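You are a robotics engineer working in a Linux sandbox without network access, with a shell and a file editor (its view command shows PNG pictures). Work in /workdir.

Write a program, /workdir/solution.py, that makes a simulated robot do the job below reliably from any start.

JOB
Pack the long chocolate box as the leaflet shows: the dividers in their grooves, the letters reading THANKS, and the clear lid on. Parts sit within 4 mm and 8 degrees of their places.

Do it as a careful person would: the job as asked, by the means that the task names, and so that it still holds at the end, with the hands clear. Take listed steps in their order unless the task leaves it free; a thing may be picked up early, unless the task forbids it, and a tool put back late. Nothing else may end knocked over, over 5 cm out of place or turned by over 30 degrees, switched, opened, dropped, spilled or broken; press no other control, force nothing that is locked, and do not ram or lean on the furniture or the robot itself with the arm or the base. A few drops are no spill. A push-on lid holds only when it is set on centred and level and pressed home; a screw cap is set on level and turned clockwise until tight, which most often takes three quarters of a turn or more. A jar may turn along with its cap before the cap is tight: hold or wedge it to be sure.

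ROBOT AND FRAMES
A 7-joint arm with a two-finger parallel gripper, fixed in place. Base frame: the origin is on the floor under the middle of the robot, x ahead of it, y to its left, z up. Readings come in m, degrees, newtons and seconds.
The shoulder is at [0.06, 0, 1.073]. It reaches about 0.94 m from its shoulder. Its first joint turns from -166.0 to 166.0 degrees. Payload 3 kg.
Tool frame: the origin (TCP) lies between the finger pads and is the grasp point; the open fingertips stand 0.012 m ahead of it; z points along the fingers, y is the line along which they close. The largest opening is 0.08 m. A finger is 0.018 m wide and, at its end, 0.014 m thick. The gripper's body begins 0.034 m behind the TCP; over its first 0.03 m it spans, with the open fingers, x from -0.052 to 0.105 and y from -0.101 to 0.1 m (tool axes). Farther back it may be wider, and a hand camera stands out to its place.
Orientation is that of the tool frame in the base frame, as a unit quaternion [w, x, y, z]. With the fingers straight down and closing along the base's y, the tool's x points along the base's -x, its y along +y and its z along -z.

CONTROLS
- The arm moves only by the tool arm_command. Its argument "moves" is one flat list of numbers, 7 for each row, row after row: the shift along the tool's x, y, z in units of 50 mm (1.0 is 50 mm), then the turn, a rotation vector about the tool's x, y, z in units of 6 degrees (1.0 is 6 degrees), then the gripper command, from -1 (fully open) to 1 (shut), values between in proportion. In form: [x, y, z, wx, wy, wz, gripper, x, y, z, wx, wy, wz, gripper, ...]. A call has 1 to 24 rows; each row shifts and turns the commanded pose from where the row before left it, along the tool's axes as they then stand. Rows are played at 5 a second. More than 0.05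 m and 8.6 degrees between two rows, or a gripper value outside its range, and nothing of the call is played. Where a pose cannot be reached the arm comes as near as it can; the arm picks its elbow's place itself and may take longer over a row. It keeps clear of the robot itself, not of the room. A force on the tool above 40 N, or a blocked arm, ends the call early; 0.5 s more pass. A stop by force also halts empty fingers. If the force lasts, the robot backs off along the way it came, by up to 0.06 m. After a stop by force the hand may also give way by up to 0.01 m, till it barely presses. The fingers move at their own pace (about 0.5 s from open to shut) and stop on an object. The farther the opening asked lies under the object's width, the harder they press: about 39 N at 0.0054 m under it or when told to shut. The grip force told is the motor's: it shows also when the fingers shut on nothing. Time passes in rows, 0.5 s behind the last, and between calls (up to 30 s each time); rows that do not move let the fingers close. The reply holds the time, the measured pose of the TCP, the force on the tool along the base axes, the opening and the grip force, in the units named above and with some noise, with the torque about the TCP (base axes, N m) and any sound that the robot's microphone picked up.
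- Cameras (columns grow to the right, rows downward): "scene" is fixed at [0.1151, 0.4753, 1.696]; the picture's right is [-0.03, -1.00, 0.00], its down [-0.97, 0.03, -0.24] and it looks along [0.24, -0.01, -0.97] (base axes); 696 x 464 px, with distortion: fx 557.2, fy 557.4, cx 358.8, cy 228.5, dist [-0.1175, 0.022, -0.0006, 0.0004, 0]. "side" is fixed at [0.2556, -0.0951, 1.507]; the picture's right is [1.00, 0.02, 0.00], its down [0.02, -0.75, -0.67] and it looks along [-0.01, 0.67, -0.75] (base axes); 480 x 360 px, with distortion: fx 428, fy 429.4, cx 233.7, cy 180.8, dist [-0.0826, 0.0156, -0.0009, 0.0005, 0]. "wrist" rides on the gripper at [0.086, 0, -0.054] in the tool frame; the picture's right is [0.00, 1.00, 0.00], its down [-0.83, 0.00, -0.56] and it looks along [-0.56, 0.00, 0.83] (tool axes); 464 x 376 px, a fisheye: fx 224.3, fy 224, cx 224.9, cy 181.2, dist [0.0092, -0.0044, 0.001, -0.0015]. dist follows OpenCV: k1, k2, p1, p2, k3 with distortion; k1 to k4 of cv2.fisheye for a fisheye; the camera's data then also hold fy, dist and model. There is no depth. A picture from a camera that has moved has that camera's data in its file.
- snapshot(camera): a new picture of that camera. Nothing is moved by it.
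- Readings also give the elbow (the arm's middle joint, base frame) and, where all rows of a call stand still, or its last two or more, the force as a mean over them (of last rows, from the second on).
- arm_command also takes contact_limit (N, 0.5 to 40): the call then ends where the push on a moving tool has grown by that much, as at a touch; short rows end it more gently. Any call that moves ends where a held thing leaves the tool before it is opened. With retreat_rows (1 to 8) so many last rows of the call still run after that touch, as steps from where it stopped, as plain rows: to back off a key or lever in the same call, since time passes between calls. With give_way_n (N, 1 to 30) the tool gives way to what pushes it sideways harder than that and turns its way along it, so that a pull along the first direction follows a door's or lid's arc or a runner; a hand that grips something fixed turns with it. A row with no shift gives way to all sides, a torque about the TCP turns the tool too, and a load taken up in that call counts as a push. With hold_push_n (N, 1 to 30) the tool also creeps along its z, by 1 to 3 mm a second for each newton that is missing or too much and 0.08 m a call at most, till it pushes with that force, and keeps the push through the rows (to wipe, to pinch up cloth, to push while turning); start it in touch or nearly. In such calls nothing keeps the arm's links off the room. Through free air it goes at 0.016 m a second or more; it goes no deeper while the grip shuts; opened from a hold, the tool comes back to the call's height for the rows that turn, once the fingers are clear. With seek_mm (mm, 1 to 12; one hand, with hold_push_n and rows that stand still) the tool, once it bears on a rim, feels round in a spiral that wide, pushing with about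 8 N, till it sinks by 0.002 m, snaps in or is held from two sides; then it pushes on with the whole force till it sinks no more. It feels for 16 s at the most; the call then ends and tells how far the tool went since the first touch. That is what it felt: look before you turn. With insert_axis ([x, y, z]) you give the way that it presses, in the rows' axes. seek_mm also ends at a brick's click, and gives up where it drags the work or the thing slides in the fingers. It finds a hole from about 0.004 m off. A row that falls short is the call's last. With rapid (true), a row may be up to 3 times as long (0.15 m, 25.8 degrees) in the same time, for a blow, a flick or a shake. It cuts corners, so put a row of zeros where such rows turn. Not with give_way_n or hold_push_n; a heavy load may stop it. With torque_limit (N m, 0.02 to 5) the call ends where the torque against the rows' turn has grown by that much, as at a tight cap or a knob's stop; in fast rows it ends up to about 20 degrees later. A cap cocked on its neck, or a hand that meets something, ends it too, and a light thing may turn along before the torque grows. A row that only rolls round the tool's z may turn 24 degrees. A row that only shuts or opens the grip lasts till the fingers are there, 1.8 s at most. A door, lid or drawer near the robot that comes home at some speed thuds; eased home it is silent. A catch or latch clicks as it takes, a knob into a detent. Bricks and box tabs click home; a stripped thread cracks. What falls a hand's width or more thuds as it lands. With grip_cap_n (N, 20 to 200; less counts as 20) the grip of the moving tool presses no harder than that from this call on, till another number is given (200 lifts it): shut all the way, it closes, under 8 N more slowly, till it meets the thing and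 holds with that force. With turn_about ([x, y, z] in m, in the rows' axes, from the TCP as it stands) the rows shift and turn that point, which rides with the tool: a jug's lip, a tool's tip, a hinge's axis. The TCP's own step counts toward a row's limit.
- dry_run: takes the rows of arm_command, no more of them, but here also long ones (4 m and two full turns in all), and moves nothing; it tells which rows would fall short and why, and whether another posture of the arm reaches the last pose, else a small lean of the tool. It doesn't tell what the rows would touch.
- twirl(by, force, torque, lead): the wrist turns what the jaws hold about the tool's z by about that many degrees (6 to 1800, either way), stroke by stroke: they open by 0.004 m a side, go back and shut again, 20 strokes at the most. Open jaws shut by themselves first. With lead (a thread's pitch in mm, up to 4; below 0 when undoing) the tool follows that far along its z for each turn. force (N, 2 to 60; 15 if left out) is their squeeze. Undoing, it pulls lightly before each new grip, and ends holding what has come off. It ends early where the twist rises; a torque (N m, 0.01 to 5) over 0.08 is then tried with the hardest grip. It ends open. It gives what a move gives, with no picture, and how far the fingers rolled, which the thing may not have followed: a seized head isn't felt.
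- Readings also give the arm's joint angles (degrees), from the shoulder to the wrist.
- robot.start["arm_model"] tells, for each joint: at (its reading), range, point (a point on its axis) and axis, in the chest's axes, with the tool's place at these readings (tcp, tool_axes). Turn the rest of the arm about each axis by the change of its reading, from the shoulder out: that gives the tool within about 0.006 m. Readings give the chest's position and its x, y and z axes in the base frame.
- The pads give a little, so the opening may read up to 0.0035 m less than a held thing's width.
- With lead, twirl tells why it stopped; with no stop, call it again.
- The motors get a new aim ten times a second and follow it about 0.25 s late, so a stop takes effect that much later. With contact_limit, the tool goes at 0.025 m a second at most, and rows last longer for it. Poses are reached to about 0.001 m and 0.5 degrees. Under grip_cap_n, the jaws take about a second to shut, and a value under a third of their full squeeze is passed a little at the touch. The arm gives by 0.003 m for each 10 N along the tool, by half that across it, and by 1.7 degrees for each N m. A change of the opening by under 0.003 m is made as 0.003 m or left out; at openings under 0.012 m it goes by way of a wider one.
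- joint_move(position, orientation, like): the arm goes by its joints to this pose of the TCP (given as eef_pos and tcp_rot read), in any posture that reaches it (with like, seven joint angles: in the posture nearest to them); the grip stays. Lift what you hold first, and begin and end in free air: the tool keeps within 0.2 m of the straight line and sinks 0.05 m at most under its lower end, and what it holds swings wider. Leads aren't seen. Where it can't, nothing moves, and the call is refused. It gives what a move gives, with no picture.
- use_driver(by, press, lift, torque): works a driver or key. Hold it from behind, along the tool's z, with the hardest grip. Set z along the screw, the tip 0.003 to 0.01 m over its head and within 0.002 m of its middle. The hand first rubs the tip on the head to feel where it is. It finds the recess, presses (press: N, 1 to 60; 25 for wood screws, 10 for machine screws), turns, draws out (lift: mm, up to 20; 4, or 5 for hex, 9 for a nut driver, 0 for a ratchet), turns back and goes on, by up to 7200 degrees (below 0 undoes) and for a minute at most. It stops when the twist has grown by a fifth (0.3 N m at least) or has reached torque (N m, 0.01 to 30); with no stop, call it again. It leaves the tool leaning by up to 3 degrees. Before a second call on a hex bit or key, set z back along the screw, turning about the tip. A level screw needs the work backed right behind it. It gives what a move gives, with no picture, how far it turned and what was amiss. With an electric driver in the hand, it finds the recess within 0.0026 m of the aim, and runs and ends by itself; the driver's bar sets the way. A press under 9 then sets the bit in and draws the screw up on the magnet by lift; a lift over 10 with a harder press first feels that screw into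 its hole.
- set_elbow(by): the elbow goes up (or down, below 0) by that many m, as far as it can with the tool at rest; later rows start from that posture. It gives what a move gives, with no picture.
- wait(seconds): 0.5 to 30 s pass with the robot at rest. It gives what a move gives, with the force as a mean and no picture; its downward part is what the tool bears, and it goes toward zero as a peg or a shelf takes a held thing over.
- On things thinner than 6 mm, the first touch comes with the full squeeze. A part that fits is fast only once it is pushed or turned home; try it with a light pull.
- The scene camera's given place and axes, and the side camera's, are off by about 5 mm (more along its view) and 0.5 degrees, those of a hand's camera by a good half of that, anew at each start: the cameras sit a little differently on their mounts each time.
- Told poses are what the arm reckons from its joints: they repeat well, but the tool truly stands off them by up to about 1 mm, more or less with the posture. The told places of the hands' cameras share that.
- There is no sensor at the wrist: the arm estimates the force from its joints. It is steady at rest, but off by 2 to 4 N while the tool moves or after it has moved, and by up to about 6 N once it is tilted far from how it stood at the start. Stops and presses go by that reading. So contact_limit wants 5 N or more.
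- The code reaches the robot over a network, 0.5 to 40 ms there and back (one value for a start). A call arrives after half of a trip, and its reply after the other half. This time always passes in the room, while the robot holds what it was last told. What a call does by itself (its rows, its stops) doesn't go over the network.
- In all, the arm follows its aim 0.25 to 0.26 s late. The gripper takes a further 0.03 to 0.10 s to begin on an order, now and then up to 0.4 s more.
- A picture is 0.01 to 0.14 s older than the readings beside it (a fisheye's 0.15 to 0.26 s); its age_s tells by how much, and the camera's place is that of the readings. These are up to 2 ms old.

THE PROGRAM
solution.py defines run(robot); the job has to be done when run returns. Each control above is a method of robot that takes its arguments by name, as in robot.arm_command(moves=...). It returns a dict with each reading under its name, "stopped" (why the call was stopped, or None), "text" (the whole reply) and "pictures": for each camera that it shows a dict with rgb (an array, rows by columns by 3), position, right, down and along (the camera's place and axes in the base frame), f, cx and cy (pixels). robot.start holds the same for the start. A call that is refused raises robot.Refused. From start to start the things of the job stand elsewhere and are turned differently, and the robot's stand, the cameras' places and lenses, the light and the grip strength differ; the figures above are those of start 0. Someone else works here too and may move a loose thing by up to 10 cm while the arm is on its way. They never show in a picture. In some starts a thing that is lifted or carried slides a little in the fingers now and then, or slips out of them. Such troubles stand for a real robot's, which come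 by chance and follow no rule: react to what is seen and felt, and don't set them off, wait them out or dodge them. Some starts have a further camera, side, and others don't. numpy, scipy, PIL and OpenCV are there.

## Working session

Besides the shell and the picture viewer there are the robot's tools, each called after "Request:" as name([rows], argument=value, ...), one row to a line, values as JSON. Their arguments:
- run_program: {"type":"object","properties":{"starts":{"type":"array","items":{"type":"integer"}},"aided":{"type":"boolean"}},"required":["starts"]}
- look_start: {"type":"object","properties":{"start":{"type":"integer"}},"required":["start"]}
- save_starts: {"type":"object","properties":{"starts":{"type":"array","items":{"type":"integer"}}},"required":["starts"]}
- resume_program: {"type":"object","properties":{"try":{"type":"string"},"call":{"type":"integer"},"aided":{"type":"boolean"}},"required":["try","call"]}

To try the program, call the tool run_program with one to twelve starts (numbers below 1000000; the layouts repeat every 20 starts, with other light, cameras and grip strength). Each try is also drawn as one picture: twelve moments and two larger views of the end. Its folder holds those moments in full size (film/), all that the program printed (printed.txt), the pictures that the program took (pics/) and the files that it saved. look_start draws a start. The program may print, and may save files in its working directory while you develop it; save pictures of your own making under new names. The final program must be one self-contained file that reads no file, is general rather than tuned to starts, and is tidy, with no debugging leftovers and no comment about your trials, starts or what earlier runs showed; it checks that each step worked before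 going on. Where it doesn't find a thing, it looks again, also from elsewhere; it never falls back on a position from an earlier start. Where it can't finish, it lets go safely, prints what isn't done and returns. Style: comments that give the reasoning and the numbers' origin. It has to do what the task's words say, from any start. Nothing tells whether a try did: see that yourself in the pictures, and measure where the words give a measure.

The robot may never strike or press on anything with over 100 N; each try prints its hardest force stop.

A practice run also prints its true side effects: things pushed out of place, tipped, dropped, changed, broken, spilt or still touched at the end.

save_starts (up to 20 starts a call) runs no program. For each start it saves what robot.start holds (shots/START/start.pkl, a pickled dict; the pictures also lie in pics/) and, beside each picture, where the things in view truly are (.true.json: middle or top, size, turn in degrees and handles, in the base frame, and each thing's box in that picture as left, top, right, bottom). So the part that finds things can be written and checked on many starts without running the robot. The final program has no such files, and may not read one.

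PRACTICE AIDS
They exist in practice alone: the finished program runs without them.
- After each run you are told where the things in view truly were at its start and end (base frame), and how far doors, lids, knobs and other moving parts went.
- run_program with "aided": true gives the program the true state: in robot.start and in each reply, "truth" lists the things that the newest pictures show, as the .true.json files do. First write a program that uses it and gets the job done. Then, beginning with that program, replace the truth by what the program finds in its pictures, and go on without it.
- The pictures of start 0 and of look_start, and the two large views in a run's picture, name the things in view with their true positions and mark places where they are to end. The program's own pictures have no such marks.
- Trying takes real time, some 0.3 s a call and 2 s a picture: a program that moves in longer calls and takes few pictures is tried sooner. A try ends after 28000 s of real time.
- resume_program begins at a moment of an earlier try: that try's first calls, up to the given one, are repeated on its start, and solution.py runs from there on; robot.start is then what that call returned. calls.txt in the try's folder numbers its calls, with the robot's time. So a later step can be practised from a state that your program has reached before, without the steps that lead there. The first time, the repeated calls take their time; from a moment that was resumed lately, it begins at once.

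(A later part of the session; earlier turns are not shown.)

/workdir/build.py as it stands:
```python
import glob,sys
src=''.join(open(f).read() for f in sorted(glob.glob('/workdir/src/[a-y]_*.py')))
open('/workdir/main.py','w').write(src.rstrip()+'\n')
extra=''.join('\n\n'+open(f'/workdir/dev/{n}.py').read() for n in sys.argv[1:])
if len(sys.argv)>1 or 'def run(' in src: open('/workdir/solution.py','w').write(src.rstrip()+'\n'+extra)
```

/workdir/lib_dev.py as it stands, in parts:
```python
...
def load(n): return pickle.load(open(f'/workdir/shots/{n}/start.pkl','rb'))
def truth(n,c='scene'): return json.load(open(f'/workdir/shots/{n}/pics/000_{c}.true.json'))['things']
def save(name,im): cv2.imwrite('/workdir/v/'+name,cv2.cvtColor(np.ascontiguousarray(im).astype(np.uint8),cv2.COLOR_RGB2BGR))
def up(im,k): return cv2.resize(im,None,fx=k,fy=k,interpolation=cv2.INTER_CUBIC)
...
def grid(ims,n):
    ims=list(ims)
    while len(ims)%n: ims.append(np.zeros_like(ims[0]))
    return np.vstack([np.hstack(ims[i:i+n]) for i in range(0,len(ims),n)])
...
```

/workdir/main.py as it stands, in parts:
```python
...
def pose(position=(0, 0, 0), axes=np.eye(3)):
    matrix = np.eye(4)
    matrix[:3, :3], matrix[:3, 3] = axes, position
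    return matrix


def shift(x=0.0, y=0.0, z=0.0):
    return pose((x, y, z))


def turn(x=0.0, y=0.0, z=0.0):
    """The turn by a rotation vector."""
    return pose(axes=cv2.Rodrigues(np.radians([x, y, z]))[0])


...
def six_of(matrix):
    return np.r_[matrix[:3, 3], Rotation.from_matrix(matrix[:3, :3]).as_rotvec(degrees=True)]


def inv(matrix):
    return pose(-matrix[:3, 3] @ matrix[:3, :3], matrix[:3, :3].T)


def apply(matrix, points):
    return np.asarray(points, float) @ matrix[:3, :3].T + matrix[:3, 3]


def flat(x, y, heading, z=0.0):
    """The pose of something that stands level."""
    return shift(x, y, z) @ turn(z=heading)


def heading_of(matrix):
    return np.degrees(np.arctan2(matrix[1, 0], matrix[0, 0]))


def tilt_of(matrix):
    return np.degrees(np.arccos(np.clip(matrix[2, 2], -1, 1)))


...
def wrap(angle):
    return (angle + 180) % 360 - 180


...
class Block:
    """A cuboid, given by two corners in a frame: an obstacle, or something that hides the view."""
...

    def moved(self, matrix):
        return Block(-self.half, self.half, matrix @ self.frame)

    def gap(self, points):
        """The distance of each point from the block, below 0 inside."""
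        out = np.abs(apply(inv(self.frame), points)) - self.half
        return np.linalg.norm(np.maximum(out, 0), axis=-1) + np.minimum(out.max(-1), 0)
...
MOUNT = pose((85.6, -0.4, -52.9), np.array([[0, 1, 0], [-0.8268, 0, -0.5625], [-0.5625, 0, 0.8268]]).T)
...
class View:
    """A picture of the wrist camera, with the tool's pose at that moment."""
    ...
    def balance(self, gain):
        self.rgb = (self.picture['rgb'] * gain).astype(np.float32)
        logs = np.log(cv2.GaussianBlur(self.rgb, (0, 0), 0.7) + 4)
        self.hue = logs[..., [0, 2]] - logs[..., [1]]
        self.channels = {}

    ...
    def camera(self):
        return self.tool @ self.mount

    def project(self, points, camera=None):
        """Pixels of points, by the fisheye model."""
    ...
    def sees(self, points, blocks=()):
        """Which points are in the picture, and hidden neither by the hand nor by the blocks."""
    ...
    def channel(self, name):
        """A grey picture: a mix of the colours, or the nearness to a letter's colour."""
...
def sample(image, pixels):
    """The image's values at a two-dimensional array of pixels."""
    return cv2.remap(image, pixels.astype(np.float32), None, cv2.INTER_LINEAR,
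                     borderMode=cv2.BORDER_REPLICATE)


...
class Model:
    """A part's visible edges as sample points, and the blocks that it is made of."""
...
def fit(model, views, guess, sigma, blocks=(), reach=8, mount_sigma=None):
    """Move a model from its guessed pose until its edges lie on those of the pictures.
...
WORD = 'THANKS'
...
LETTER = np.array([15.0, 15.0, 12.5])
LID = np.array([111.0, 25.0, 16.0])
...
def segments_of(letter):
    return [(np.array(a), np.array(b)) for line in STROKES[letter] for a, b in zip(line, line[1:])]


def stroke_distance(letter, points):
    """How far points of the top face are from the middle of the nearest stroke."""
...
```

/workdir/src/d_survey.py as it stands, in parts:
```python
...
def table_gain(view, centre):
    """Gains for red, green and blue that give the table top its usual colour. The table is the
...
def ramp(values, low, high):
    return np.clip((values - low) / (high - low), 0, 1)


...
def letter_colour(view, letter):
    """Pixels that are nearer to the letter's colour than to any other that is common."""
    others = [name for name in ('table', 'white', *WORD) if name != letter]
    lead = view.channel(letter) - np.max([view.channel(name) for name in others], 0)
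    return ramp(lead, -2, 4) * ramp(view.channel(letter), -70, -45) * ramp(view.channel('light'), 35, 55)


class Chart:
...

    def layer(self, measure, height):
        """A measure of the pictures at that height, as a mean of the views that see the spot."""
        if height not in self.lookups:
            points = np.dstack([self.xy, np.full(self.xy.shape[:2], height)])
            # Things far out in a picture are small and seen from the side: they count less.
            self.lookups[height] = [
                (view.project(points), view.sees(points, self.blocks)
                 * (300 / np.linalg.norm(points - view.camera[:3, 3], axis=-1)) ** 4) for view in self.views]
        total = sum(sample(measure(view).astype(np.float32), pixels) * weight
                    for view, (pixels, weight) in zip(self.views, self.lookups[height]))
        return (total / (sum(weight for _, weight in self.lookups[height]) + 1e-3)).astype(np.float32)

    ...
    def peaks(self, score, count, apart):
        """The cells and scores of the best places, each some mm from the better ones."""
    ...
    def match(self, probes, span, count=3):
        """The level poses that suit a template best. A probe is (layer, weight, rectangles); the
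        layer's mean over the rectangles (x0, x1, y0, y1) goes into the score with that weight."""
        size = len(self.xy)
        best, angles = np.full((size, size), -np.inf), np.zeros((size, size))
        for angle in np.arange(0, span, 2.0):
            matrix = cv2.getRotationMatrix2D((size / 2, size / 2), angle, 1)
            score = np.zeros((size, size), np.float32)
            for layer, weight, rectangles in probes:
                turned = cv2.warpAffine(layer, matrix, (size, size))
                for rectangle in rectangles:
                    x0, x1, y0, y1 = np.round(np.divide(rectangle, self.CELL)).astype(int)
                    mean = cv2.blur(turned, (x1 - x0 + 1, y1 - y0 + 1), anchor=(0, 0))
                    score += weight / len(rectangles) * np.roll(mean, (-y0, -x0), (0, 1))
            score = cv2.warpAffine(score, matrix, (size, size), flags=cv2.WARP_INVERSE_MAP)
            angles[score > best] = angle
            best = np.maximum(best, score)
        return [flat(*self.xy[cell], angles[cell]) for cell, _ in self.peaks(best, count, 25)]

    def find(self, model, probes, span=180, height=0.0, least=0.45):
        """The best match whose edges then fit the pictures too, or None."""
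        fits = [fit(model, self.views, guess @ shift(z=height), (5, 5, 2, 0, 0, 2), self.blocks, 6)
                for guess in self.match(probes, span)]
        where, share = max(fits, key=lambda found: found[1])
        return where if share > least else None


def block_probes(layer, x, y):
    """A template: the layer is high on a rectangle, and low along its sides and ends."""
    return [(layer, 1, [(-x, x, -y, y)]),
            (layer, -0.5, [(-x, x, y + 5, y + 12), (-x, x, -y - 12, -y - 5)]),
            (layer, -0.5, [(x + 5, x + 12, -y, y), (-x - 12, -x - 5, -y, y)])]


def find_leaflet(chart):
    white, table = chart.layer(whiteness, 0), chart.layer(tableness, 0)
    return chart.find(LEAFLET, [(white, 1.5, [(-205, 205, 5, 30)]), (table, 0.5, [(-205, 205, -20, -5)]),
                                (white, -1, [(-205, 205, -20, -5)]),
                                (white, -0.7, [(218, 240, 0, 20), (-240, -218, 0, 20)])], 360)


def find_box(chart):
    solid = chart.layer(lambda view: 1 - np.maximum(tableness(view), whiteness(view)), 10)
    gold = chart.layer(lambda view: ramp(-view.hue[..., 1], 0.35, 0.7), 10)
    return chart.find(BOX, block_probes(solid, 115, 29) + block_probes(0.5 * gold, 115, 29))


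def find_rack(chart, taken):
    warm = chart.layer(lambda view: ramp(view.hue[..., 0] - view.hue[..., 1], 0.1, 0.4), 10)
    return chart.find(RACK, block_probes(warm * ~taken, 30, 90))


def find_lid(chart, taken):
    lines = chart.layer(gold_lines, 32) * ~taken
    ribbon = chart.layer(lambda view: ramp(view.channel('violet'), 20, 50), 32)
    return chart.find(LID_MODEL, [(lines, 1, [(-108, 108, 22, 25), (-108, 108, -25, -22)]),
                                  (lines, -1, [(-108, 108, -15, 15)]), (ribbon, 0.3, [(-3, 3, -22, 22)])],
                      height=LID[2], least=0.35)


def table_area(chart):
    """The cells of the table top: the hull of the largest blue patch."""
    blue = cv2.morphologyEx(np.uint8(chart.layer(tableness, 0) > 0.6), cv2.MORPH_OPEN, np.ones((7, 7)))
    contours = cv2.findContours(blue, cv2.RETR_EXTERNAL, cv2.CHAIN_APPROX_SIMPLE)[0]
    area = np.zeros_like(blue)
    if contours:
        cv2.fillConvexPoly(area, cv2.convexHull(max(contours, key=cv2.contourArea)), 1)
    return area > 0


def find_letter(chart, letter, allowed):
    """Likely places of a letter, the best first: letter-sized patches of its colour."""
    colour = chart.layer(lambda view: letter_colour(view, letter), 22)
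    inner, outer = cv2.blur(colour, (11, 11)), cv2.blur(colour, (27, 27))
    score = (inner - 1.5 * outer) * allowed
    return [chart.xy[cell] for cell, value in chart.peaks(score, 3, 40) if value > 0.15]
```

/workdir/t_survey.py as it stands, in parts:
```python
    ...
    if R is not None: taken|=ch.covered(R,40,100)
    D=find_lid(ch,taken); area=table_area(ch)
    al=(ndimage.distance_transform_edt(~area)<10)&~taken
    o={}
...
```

View /workdir/v/a.png

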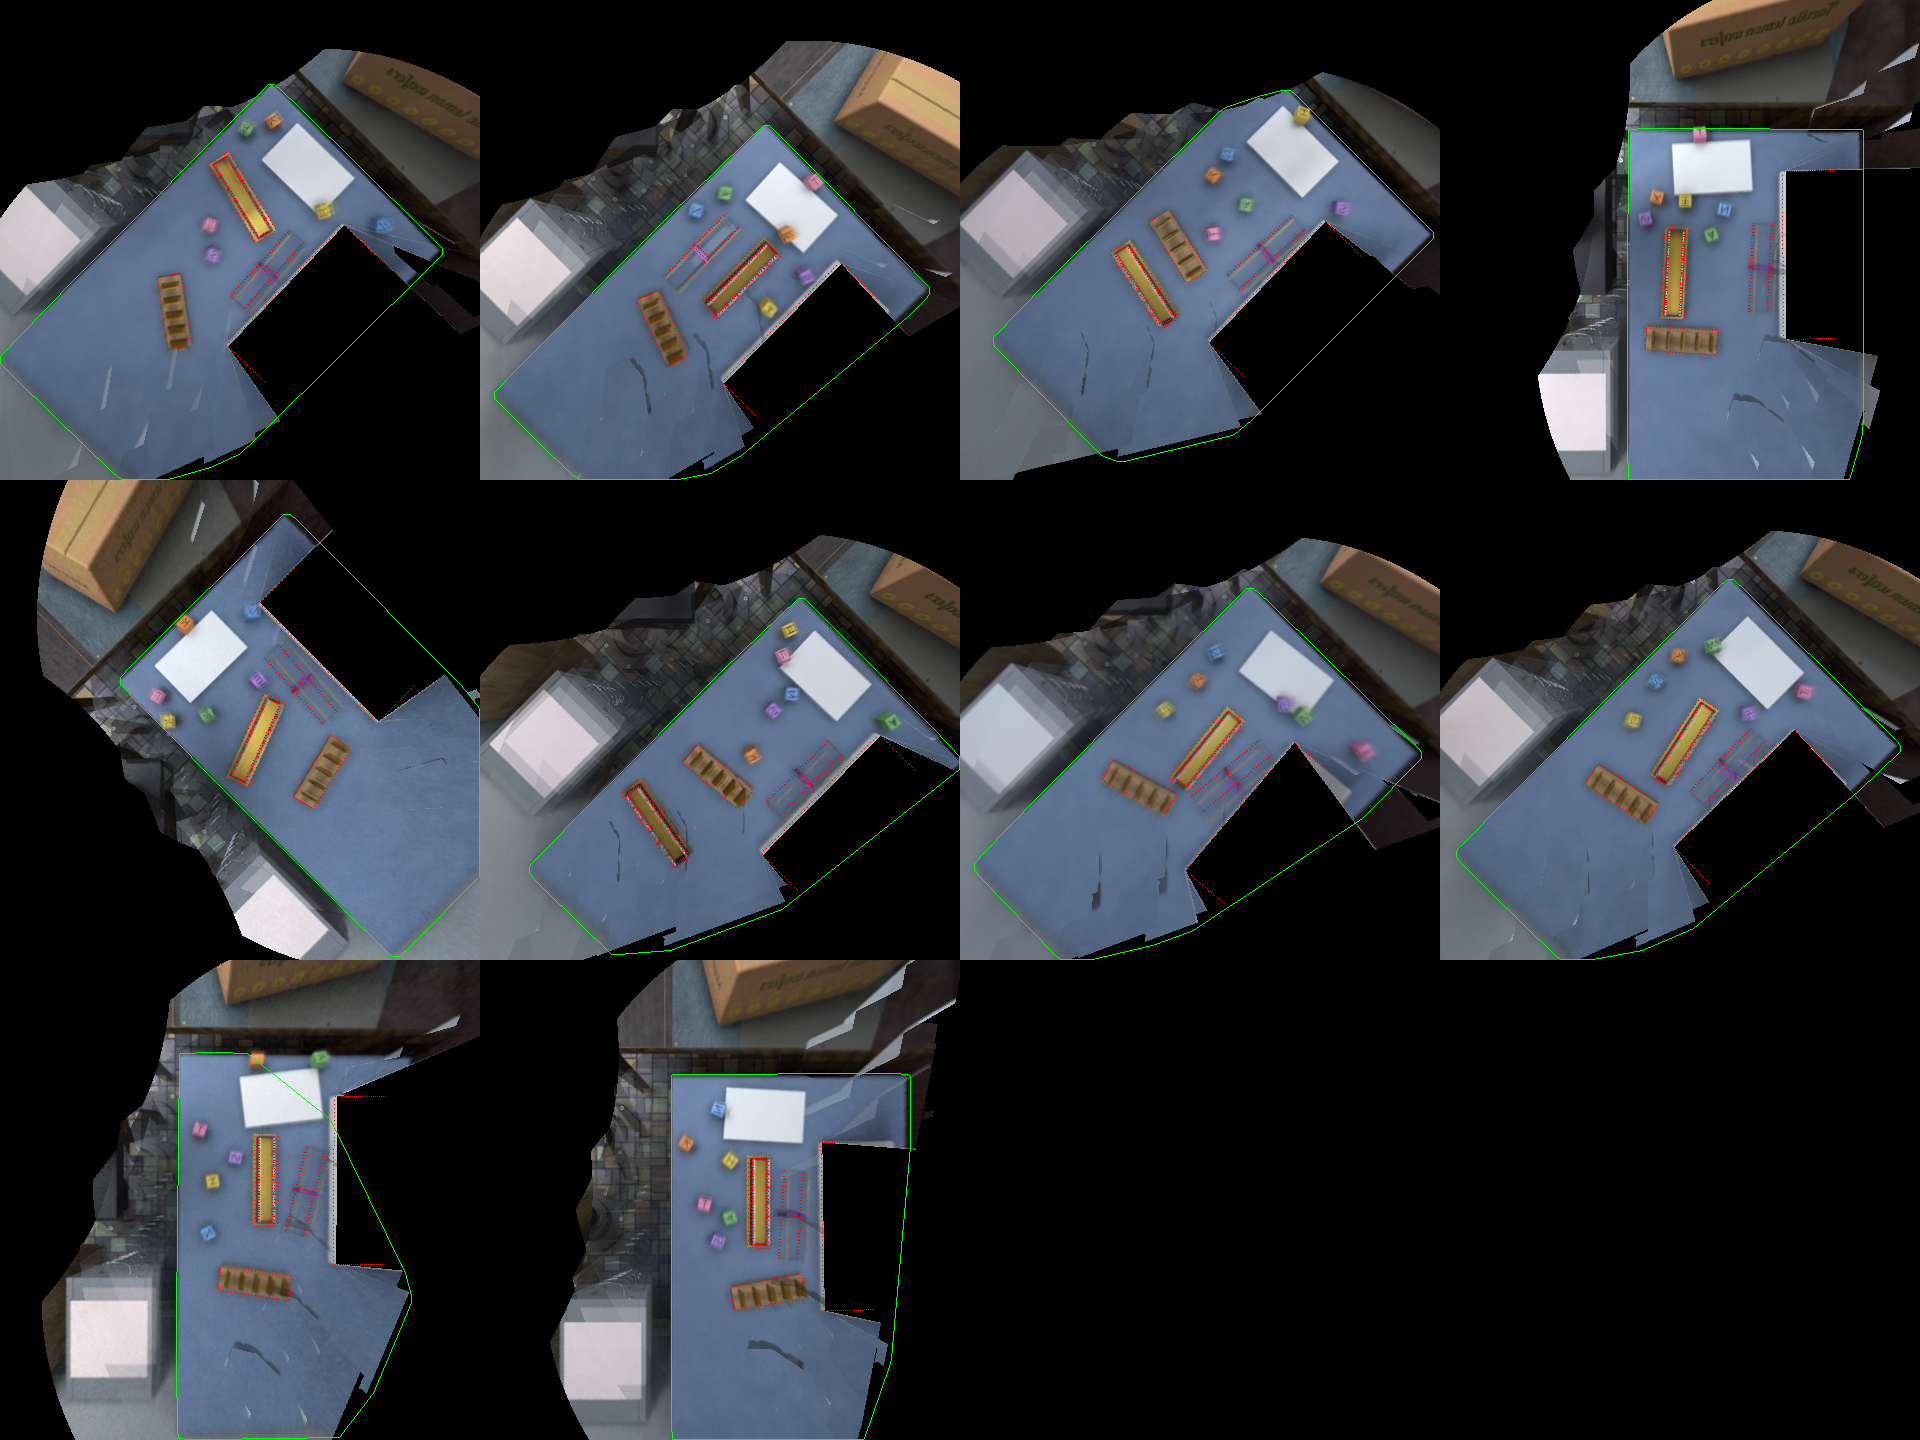

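```bash
cd /workdir; python - <<'E'
import re
def sub(f,a,b):
    s=open(f).read(); assert s.count(a)==1,(f,a,s.count(a)); open(f,'w').write(s.replace(a,b))
f='src/a_geometry.py'
sub(f,'''    def moved(self, matrix):
        return Block(-self.half, self.half, matrix @ self.frame)
''','''    def moved(self, matrix):
        return Block(-self.half, self.half, matrix @ self.frame)

    def grown(self, margin):
        return Block(-self.half - margin, self.half + margin, self.frame)
''')
f='src/d_survey.py'
sub(f,'''        if height not in self.lookups:
            points = np.dstack([self.xy, np.full(self.xy.shape[:2], height)])
            # Things far out in a picture are small and seen from the side: they count less.
            self.lookups[height] = [
                (view.project(points), view.sees(points, self.blocks)
                 * (300 / np.linalg.norm(points - view.camera[:3, 3], axis=-1)) ** 4) for view in self.views]
''','''        if height not in self.lookups:
            self.lookups[height] = [self.lookup(view, height) for view in self.views]
''')
sub(f,'''    def layer(self, measure, height):''','''    def lookup(self, view, height):
        """The pixel and the weight of each cell, worked out on a coarser grid."""
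        size = self.xy.shape[:2]
        coarse = cv2.resize(self.xy, None, fx=0.25, fy=0.25, interpolation=cv2.INTER_AREA)
        points = np.dstack([coarse, np.full(coarse.shape[:2], height)])
        seen = view.sees(points, self.blocks + [block.grown(4) for block in view.hand])
        # Things far out in a picture are small and seen from the side: they count less.
        weight = seen * (300 / np.linalg.norm(points - view.camera[:3, 3], axis=-1)) ** 4
        return cv2.resize(view.project(points), size), cv2.resize(weight, size)

    def layer(self, measure, height):''')
sub(f,'''        return [flat(*self.xy[cell], angles[cell]) for cell, _ in self.peaks(best, count, 25)]
''','''        return [(flat(*self.xy[cell], angles[cell]), value) for cell, value in self.peaks(best, count, 25)]
''')
sub(f,'''        fits = [fit(model, self.views, guess @ shift(z=height), (5, 5, 2, 0, 0, 2), self.blocks, 6)
                for guess in self.match(probes, span)]
        where, share = max(fits, key=lambda found: found[1])
        return where if share > least else None
''','''        for guess, _ in self.match(probes, span):
            where, share = fit(model, self.views, guess @ shift(z=height), (5, 5, 2, 0, 0, 2), self.blocks, 6)
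            if share > least:
                return where
        return None
''')
sub(f,'[(flat(*self.xy[cell], angles[cell]), value) for cell, value in','[flat(*self.xy[cell], angles[cell]) for cell, _ in')
sub(f,'for guess, _ in self.match','for guess in self.match')
sub(f,'def find(self, model, probes, span=180, height=0.0, least=0.45):','def find(self, model, probes, least, span=180, height=0.0):')
sub(f,'(-240, -218, 0, 20)])], 360)','(-240, -218, 0, 20)])], 0.75, 360)')
sub(f,'block_probes(0.5 * gold, 115, 29))','block_probes(0.5 * gold, 115, 29), 0.42)')
sub(f,'block_probes(warm * ~taken, 30, 90))','block_probes(warm * ~taken, 30, 90), 0.55)')
sub(f,'height=LID[2], least=0.35)','0.4, height=LID[2])')
sub(f,'np.arange(0, span, 2.0)','np.arange(0, span, 3.0)')
s=open(f).read(); i=s.index('def table_area'); j=s.index('def find_letter')
s=s[:i]+'''def bare_table(chart):
    """The cells where the table top shows: blue patches larger than any tile of the floor."""
    labels, _ = ndimage.label(ndimage.binary_opening(chart.layer(tableness, 0) > 0.6, np.ones((3, 3))))
    return (labels > 0) & (np.bincount(labels.ravel())[labels] * chart.CELL ** 2 > 80 ** 2)


'''+s[j:]
open(f,'w').write(s)
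sub('t_survey.py','area=table_area(ch)','area=bare_table(ch)')
sub('t_survey.py','(~area)<10)','(~area)<32)')
E
cat > src/e_letters.py <<'E'

# ------------------------------------------------------------------------ measuring a letter

ROUNDING = 1.5          # of a letter's edges
SIGNS = np.array([(x, y, z) for x in (1, -1) for y in (1, -1) for z in (1, -1)])
COMPASS = np.array([(np.cos(a), np.sin(a)) for a in np.radians(np.arange(0, 360, 11.25))])


class Silhouette:
    """A letter's outline in one view: how far it reaches in each direction of the COMPASS, on a
    plane through its rough place that faces the camera."""

    def __init__(self, view, letter, near, blocks):
        eye = view.camera[:3, 3]
        self.view, self.depth = view, np.linalg.norm(near - eye)
        ahead = (near - eye) / self.depth
        right = np.cross(view.camera[:3, 1], ahead)
        right /= np.linalg.norm(right)
        self.frame = pose(eye, np.column_stack([right, np.cross(ahead, right), ahead]))
        line = np.arange(-50, 50.1, 0.5)
        plane = np.stack(np.meshgrid(line, line), -1)
        points = apply(self.frame, np.dstack([plane, np.full(plane.shape[:2], self.depth)]))
        seen = view.sees(points, blocks)
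        mask = (sample(letter_colour(view, letter), view.project(points)) > 0.5) & seen
        mask = ndimage.binary_fill_holes(ndimage.binary_opening(mask, np.ones((3, 3))))
        labels, _ = ndimage.label(ndimage.binary_opening(mask, np.ones((7, 7))))
        sizes = np.bincount(labels.ravel(), np.exp(-(plane ** 2).sum(-1) / 30 ** 2).ravel(), 2)
        patch = labels == sizes[1:].argmax() + 1
        patch = ndimage.binary_dilation(patch, iterations=3, mask=mask)
        self.found = 450 < patch.sum() * 0.25 < 2200        # mm^2; a face has 750 to 900
        if self.found:
            reaches = plane[patch] @ COMPASS.T
            self.reach = reaches.max(0) + 0.15
            # Where something covers the letter, the patch's border is not the letter's.
            self.sure = ndimage.binary_erosion(seen, iterations=3)[patch][reaches.argmax(0)]
            self.middle = apply(self.frame, (*2 * self.reach @ COMPASS / len(COMPASS), self.depth))

    def at_height(self, z):
        eye = self.frame[:3, 3]
        return eye + (self.middle - eye) * (z - eye[2]) / (self.middle[2] - eye[2])

    def misses(self, where):
        corners = apply(inv(self.frame) @ where, SIGNS * (LETTER - ROUNDING))
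        reach = ((corners[:, :2] @ COMPASS.T + ROUNDING) * self.depth / corners[:, 2:]).max(0)
        return (reach - self.reach) * self.sure


def lowest_corner(where, half):
    return apply(where, SIGNS * half)[:, 2].min()


def fit_silhouettes(silhouettes, guesses):
    """The pose whose outlines suit best, and the mean miss of the worst view."""
    def misses(x, guess):
        where = shift(*x[:3]) @ guess @ turn(*x[3:])
        foot = lowest_corner(where, LETTER - ROUNDING) - ROUNDING
        # It rests on the table or on the 8 mm board, and more likely flat than aslant.
        rest = [2 * min(foot, 0), 0.2 * max(foot - 8, 0), *(0.01 * x[3:5])]
        return np.concatenate([s.misses(where) for s in silhouettes] + [rest])
    fits = [(least_squares(misses, np.zeros(6), args=(guess,), loss='cauchy', f_scale=0.6, max_nfev=25), guess)
            for guess in guesses]
    best, guess = min(fits, key=lambda pair: pair[0].cost)
    where = shift(*best.x[:3]) @ guess @ turn(*best.x[3:])
    return where, max(np.abs(s.misses(where)).mean() for s in silhouettes)


def facing(where, view):
    """The cosine between a frame's z axis and the way to the camera."""
    towards = view.camera[:3, 3] - apply(where, (0, 0, LETTER[2]))
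    return towards @ where[:3, 2] / np.linalg.norm(towards)


def legibility(letter, where, view):
    """How well the top face, at this pose, correlates with the letter's strokes."""
    face = np.stack(np.meshgrid(*[np.arange(-12, 12.1, 0.75)] * 2), -1)
    points = apply(where, np.dstack([face, np.full(face.shape[:2], LETTER[2] + 0.4)]))
    seen = view.sees(points)
    if facing(where, view) < 0.25 or seen.mean() < 0.6:
        return 0.0
    ink = ramp(-stroke_distance(letter, face), -2.2, -0.6)[seen]
    light = sample(view.channel('light'), view.project(points))[seen]
    # A bare face has next to no contrast; the added 4 grey levels keep its noise from correlating.
    return -np.mean((ink - ink.mean()) * (light - light.mean())) / (ink.std() * np.hypot(light.std(), 4))


def read_letter(letter, where, views):
    """Of the eight poses with the same outline, the one that the strokes show, and whether they
    show at all. If not, the letter is taken to be on the face that was seen least."""
    options = [where @ turn(x=flip) @ turn(z=spin) for flip in (0, 180) for spin in (0, 90, 180, 270)]
    scores = [max(legibility(letter, option, view) for view in views) for option in options]
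    if max(scores) > 0.45:
        return options[int(np.argmax(scores))], True
    return min(options, key=lambda option: max(facing(option, view) for view in views)), False


def letter_model(letter, where, view, outlined=True):
    """The edges of the strokes, and those edges of the body that form its outline in this view."""
    edges, top = [], LETTER[2] + 0.4
    for a, b in segments_of(letter):
        across = np.array([a[1] - b[1], b[0] - a[0]]) / np.linalg.norm(b - a)
        for share in np.linspace(0, 1, int(np.linalg.norm(b - a) / 1.5) + 2)[1:-1]:
            for s in (1, -1):
                point = a + share * (b - a) + s * 1.15 * across
                if stroke_distance(letter, point + s * across) > 1.9:
                    edges.append(((*point - 0.01 * (b - a), top), (*point + 0.01 * (b - a), top), 1,
                                  (*s * across, 0), 'light'))
    eye, unit = apply(inv(where), view.camera[:3, 3]), np.eye(3)
    for i, j, k in ((0, 1, 2), (1, 2, 0), (2, 0, 1)) if outlined else ():
        for s, t in SIGNS[:4, 1:]:
            if (s * eye[i] > LETTER[i]) != (t * eye[j] > LETTER[j]):
                corner = (s * unit[i] + t * unit[j]) * (LETTER - 0.3 * ROUNDING)
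                length = unit[k] * (LETTER - 3)
                edges.append((corner - length, corner + length, 10, -s * unit[i] - t * unit[j], letter))
    return Model(edges)

E
python build.py; python t_survey.py 'runs/008_*' | cut -c1-200; cat > t_let.py <<'E'
from lib_dev import *
from main import *
import time
L=pickle.load(open('tour2.pkl','rb')); T={t['name'].split()[0]:t for t in truth(0)}
cal=np.load('cal0.npy'); mount=shift(*cal[:3]*1e3)@MOUNT; mount[:3,:3]=turn(*np.degrees(cal[3:]))[:3,:3]@MOUNT[:3,:3]
for l,n in zip(WORD,'pink yellow green blue orange purple'.split()):
    t0=time.time(); c=np.array(T[n]['centre'])*1e3-[0,0,720]
    vs=[View(p,80,mount,1) for p in L[n]]
    for v in vs: v.balance(table_gain(v,c[:2]))
    S=[Silhouette(v,l,c+[5,-5,3],[]) for v in vs]
    p=S[0].at_height(15)
    W,m=fit_silhouettes(S,[pose(p)@turn(z=a) for a in (0,30,60)]+[pose(p)@turn(z=a)@turn(x=90) for a in range(0,180,45)])
    W,ok=read_letter(l,W,vs)
    print(l,ok,round(m,2),(W[:3,3]-c).round(1),round(wrap(heading_of(W)-T[n]['yaw']),1),round(tilt_of(W),1),[round(legibility(l,W,v),2) for v in vs],round(time.time()-t0,2))
    for v in vs[1:2]:
        W2,sh=fit(letter_model(l,W,v),[v],W,(1,1,1,3,3,3),reach=4); print('   ',six_of(inv(W)@W2).round(1),round(sh,2))
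E
python t_let.py
```

```text
13 leaf (2, -2, 0) box (0, -3, 0) rack True lid (0, -3, 1) {'T': [2], 'H': [3], 'A': [1], 'N': [8], 'K': [2], 'S': [2, 159]} 8.0
     0.93 0.83 0.74 0.6
21 leaf ok box (1, -2, 1) rack (1, -4, 0) lid (2, -1, 0) {'T': [0], 'H': [11], 'A': [1], 'N': [3], 'K': [2], 'S': [4, 256]} 7.1
     0.97 0.73 0.7 0.64
22 leaf ok box (2, 1, 0) rack (1, 1, 0) lid (2, 1, -1) {'T': [0], 'H': [6], 'A': [3], 'N': [2], 'K': [3], 'S': [2, 211]} 7.9
     0.91 0.69 0.83 0.6
23 leaf (1, -3, 0) box (-1, -2, 0) rack (-1, -3, 0) lid (-3, -2, 0) {'T': [2], 'H': [1], 'A': [3], 'N': [4], 'K': [1], 'S': [0, 325]} 7.0
     0.94 0.89 0.77 0.6
25 leaf (0, -2, 0) box (-1, -1, 0) rack (-2, -1, 0) lid (-1, -1, -1) {'T': [1], 'H': [0], 'A': [2], 'N': [3], 'K': [0], 'S': [2]} 8.4
     0.99 0.85 0.79 0.61
32 leaf (1, 0, 1) box (0, -3, 0) rack (0, -3, 0) lid (-1, -3, 0) {'T': [2], 'H': [0], 'A': [20], 'N': [7], 'K': [8], 'S': [4, 204]} 7.8
     0.98 0.77 0.8 0.6
49 leaf ok box (1, 0, 0) rack (2, -2, -1) lid (0, -2, 0) {'T': [5], 'H': [0], 'A': [4], 'N': [1], 'K': [0], 'S': [1, 236]} 8.0
     0.96 0.63 0.78 0.54
54 leaf ok box (3, -3, 0) rack (4, -4, 0) lid (2, -2, 0) {'T': [2], 'H': [5], 'A': [4], 'N': [3], 'K': [3], 'S': [3, 155]} 7.0
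     0.95 0.83 0.7 0.59
6 leaf (0, -1, 0) box (-1, -2, 0) rack (-3, -3, 0) lid (-2, -3, 0) {'T': [2], 'H': [2], 'A': [2], 'N': [3], 'K': [1], 'S': [2, 209, 168]} 7.1
     0.95 0.71 0.75 0.58
8 leaf ok box (-1, -5, 0) rack True lid (0, -4, 2) {'T': [4], 'H': [4], 'A': [7], 'N': [4], 'K': [3], 'S': [5, 218]} 8.1
     0.92 0.82 0.69 0.53
T True 0.63 [ 1.8  0.5 -3.1] -1.6 8.1 [np.float64(0.93), np.float64(0.76), np.float64(0.43)] 0.78
    [-0.9  1.2  4.9  7.6  1.6  0.8] 0.88
H True 0.67 [ 2.2  0.2 -4.9] 0.3 11.1 [np.float64(0.91), np.float64(0.64), np.float64(0.41)] 0.63
    [-0.6  1.   4.2  8.7  3.2  0.4] 0.86
A True 0.5 [ 1.7 -0.6 -2.1] -0.8 9.3 [np.float64(0.83), np.float64(0.81), np.float64(0.57)] 0.59
    [ 0.5  0.9  3.2  3.9 -6.3  0.5] 0.77
N True 0.49 [ 0.5 -0.3 -1.1] -0.4 1.0 [np.float64(0.94), np.float64(0.93), np.float64(0.87)] 0.64
    [-0.5 -0.1  2.   1.9 -0.8  0.2] 0.86
K True 0.7 [ 2.7  0.7 -5.5] -0.1 11.2 [np.float64(0.9), np.float64(0.78), np.float64(0.31)] 0.71
    [ 0.1  0.6  4.2  4.6 -0.5 -1.5] 0.88
S True 0.35 [ 0.9 -0.4 -1.5] 179.7 6.3 [np.float64(0.94), np.float64(0.69), np.float64(0.72)] 0.71
    [-0.5  0.4  2.2  5.8  1.2  0.7] 0.91
```

```bash
cd /workdir; cat > t.py <<'E'
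from lib_dev import *
from main import *
np.set_printoptions(linewidth=250,suppress=True)
L=pickle.load(open('tour2.pkl','rb')); T={t['name'].split()[0]:t for t in truth(0)}
cal=np.load('cal0.npy'); mount=shift(*cal[:3]*1e3)@MOUNT; mount[:3,:3]=turn(*np.degrees(cal[3:]))[:3,:3]@MOUNT[:3,:3]
ims=[]
for l,n in zip('THNK','pink yellow blue orange'.split()):
    c=np.array(T[n]['centre'])*1e3-[0,0,720]; c[2]=12.5+(8 if l=='K' else 0); W=pose(c)@turn(z=T[n]['yaw'])
    vs=[View(p,80,mount,1) for p in L[n]]
    for v in vs:
        v.balance(table_gain(v,c[:2])); s=Silhouette(v,l,c,[]); print(l,round(s.depth),s.misses(W)[::2].round(1))
        px=v.project(c).astype(int); k=4
        im=up(v.rgb.clip(0,255).astype(np.uint8),k); m=cv2.resize(letter_colour(v,l),None,fx=k,fy=k)>.5
        im[m^ndimage.binary_erosion(m)]=(0,255,0)
        W2,sh=fit(letter_model(l,W,v),[v],W,(1,1,.5,.1,.1,1),reach=4)
        for q in v.project(apply(W2,letter_model(l,W,v).points)): cv2.circle(im,(int((q[0]+.5)*k),int((q[1]+.5)*k)),1,(255,0,0),-1)
        ims.append(cv2.copyMakeBorder(im,200,200,200,200,0)[px[1]*k:px[1]*k+400,px[0]*k:px[0]*k+400])
save('a.png',grid(ims,3))
E
python t.py
```

```text
T 173 [ 0.7 -0.2  0.3  0.1 -0.2  0.1  0.7  0.6  0.6  0.3  1.2  1.3  1.5  0.8  1.2  1.1]
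T 118 [ 0.2 -0.4 -0.   0.3  0.4  0.2  0.6  0.6  0.8  0.7  1.7  1.8  1.8  1.7  1.5  0.6]
T 156 [1.2 1.3 1.1 0.8 1.8 1.3 0.8 0.1 0.9 0.9 1.3 0.9 1.7 1.8 1.8 1. ]
H 174 [1.6 1.4 0.8 0.6 1.8 1.4 1.1 0.8 1.7 1.8 1.5 1.2 1.5 1.4 1.3 0.5]
H 118 [1.  0.8 0.7 0.9 1.7 1.5 1.3 1.  1.1 0.9 1.  1.2 1.7 1.5 1.3 0.3]
H 156 [0.9 0.8 1.9 1.9 1.8 1.4 1.8 1.6 1.  1.  1.5 1.7 1.8 1.4 2.3 2. ]
N 173 [-0.2 -0.1  0.3 -0.1 -0.6  0.1  0.3  0.1 -0.3  0.1  0.5  0.1 -0.5  0.6  0.8  0.8]
N 117 [ 0.4  0.5  0.9  0.7  0.3  0.3  0.3 -0.1 -0.8 -0.2  0.1  0.   0.2  0.3  0.7  0.4]
N 156 [ 1.3  1.5  1.7  0.9  1.4  0.8  0.3  0.1  0.1 -0.6 -0.3 -0.2  1.   1.   0.7  1.1]
K 165 [2.1 1.7 1.3 0.4 1.4 1.2 0.8 0.1 1.3 1.4 1.5 1.1 1.9 1.8 1.6 1. ]
K 110 [0.9 1.1 1.  0.5 1.4 1.4 1.4 1.1 1.4 1.2 1.6 2.1 3.4 2.6 1.5 0.2]
K 149 [1.2 1.1 1.5 1.7 1.9 1.1 1.6 1.6 1.6 1.5 1.5 1.6 1.7 1.4 1.7 1.7]
```

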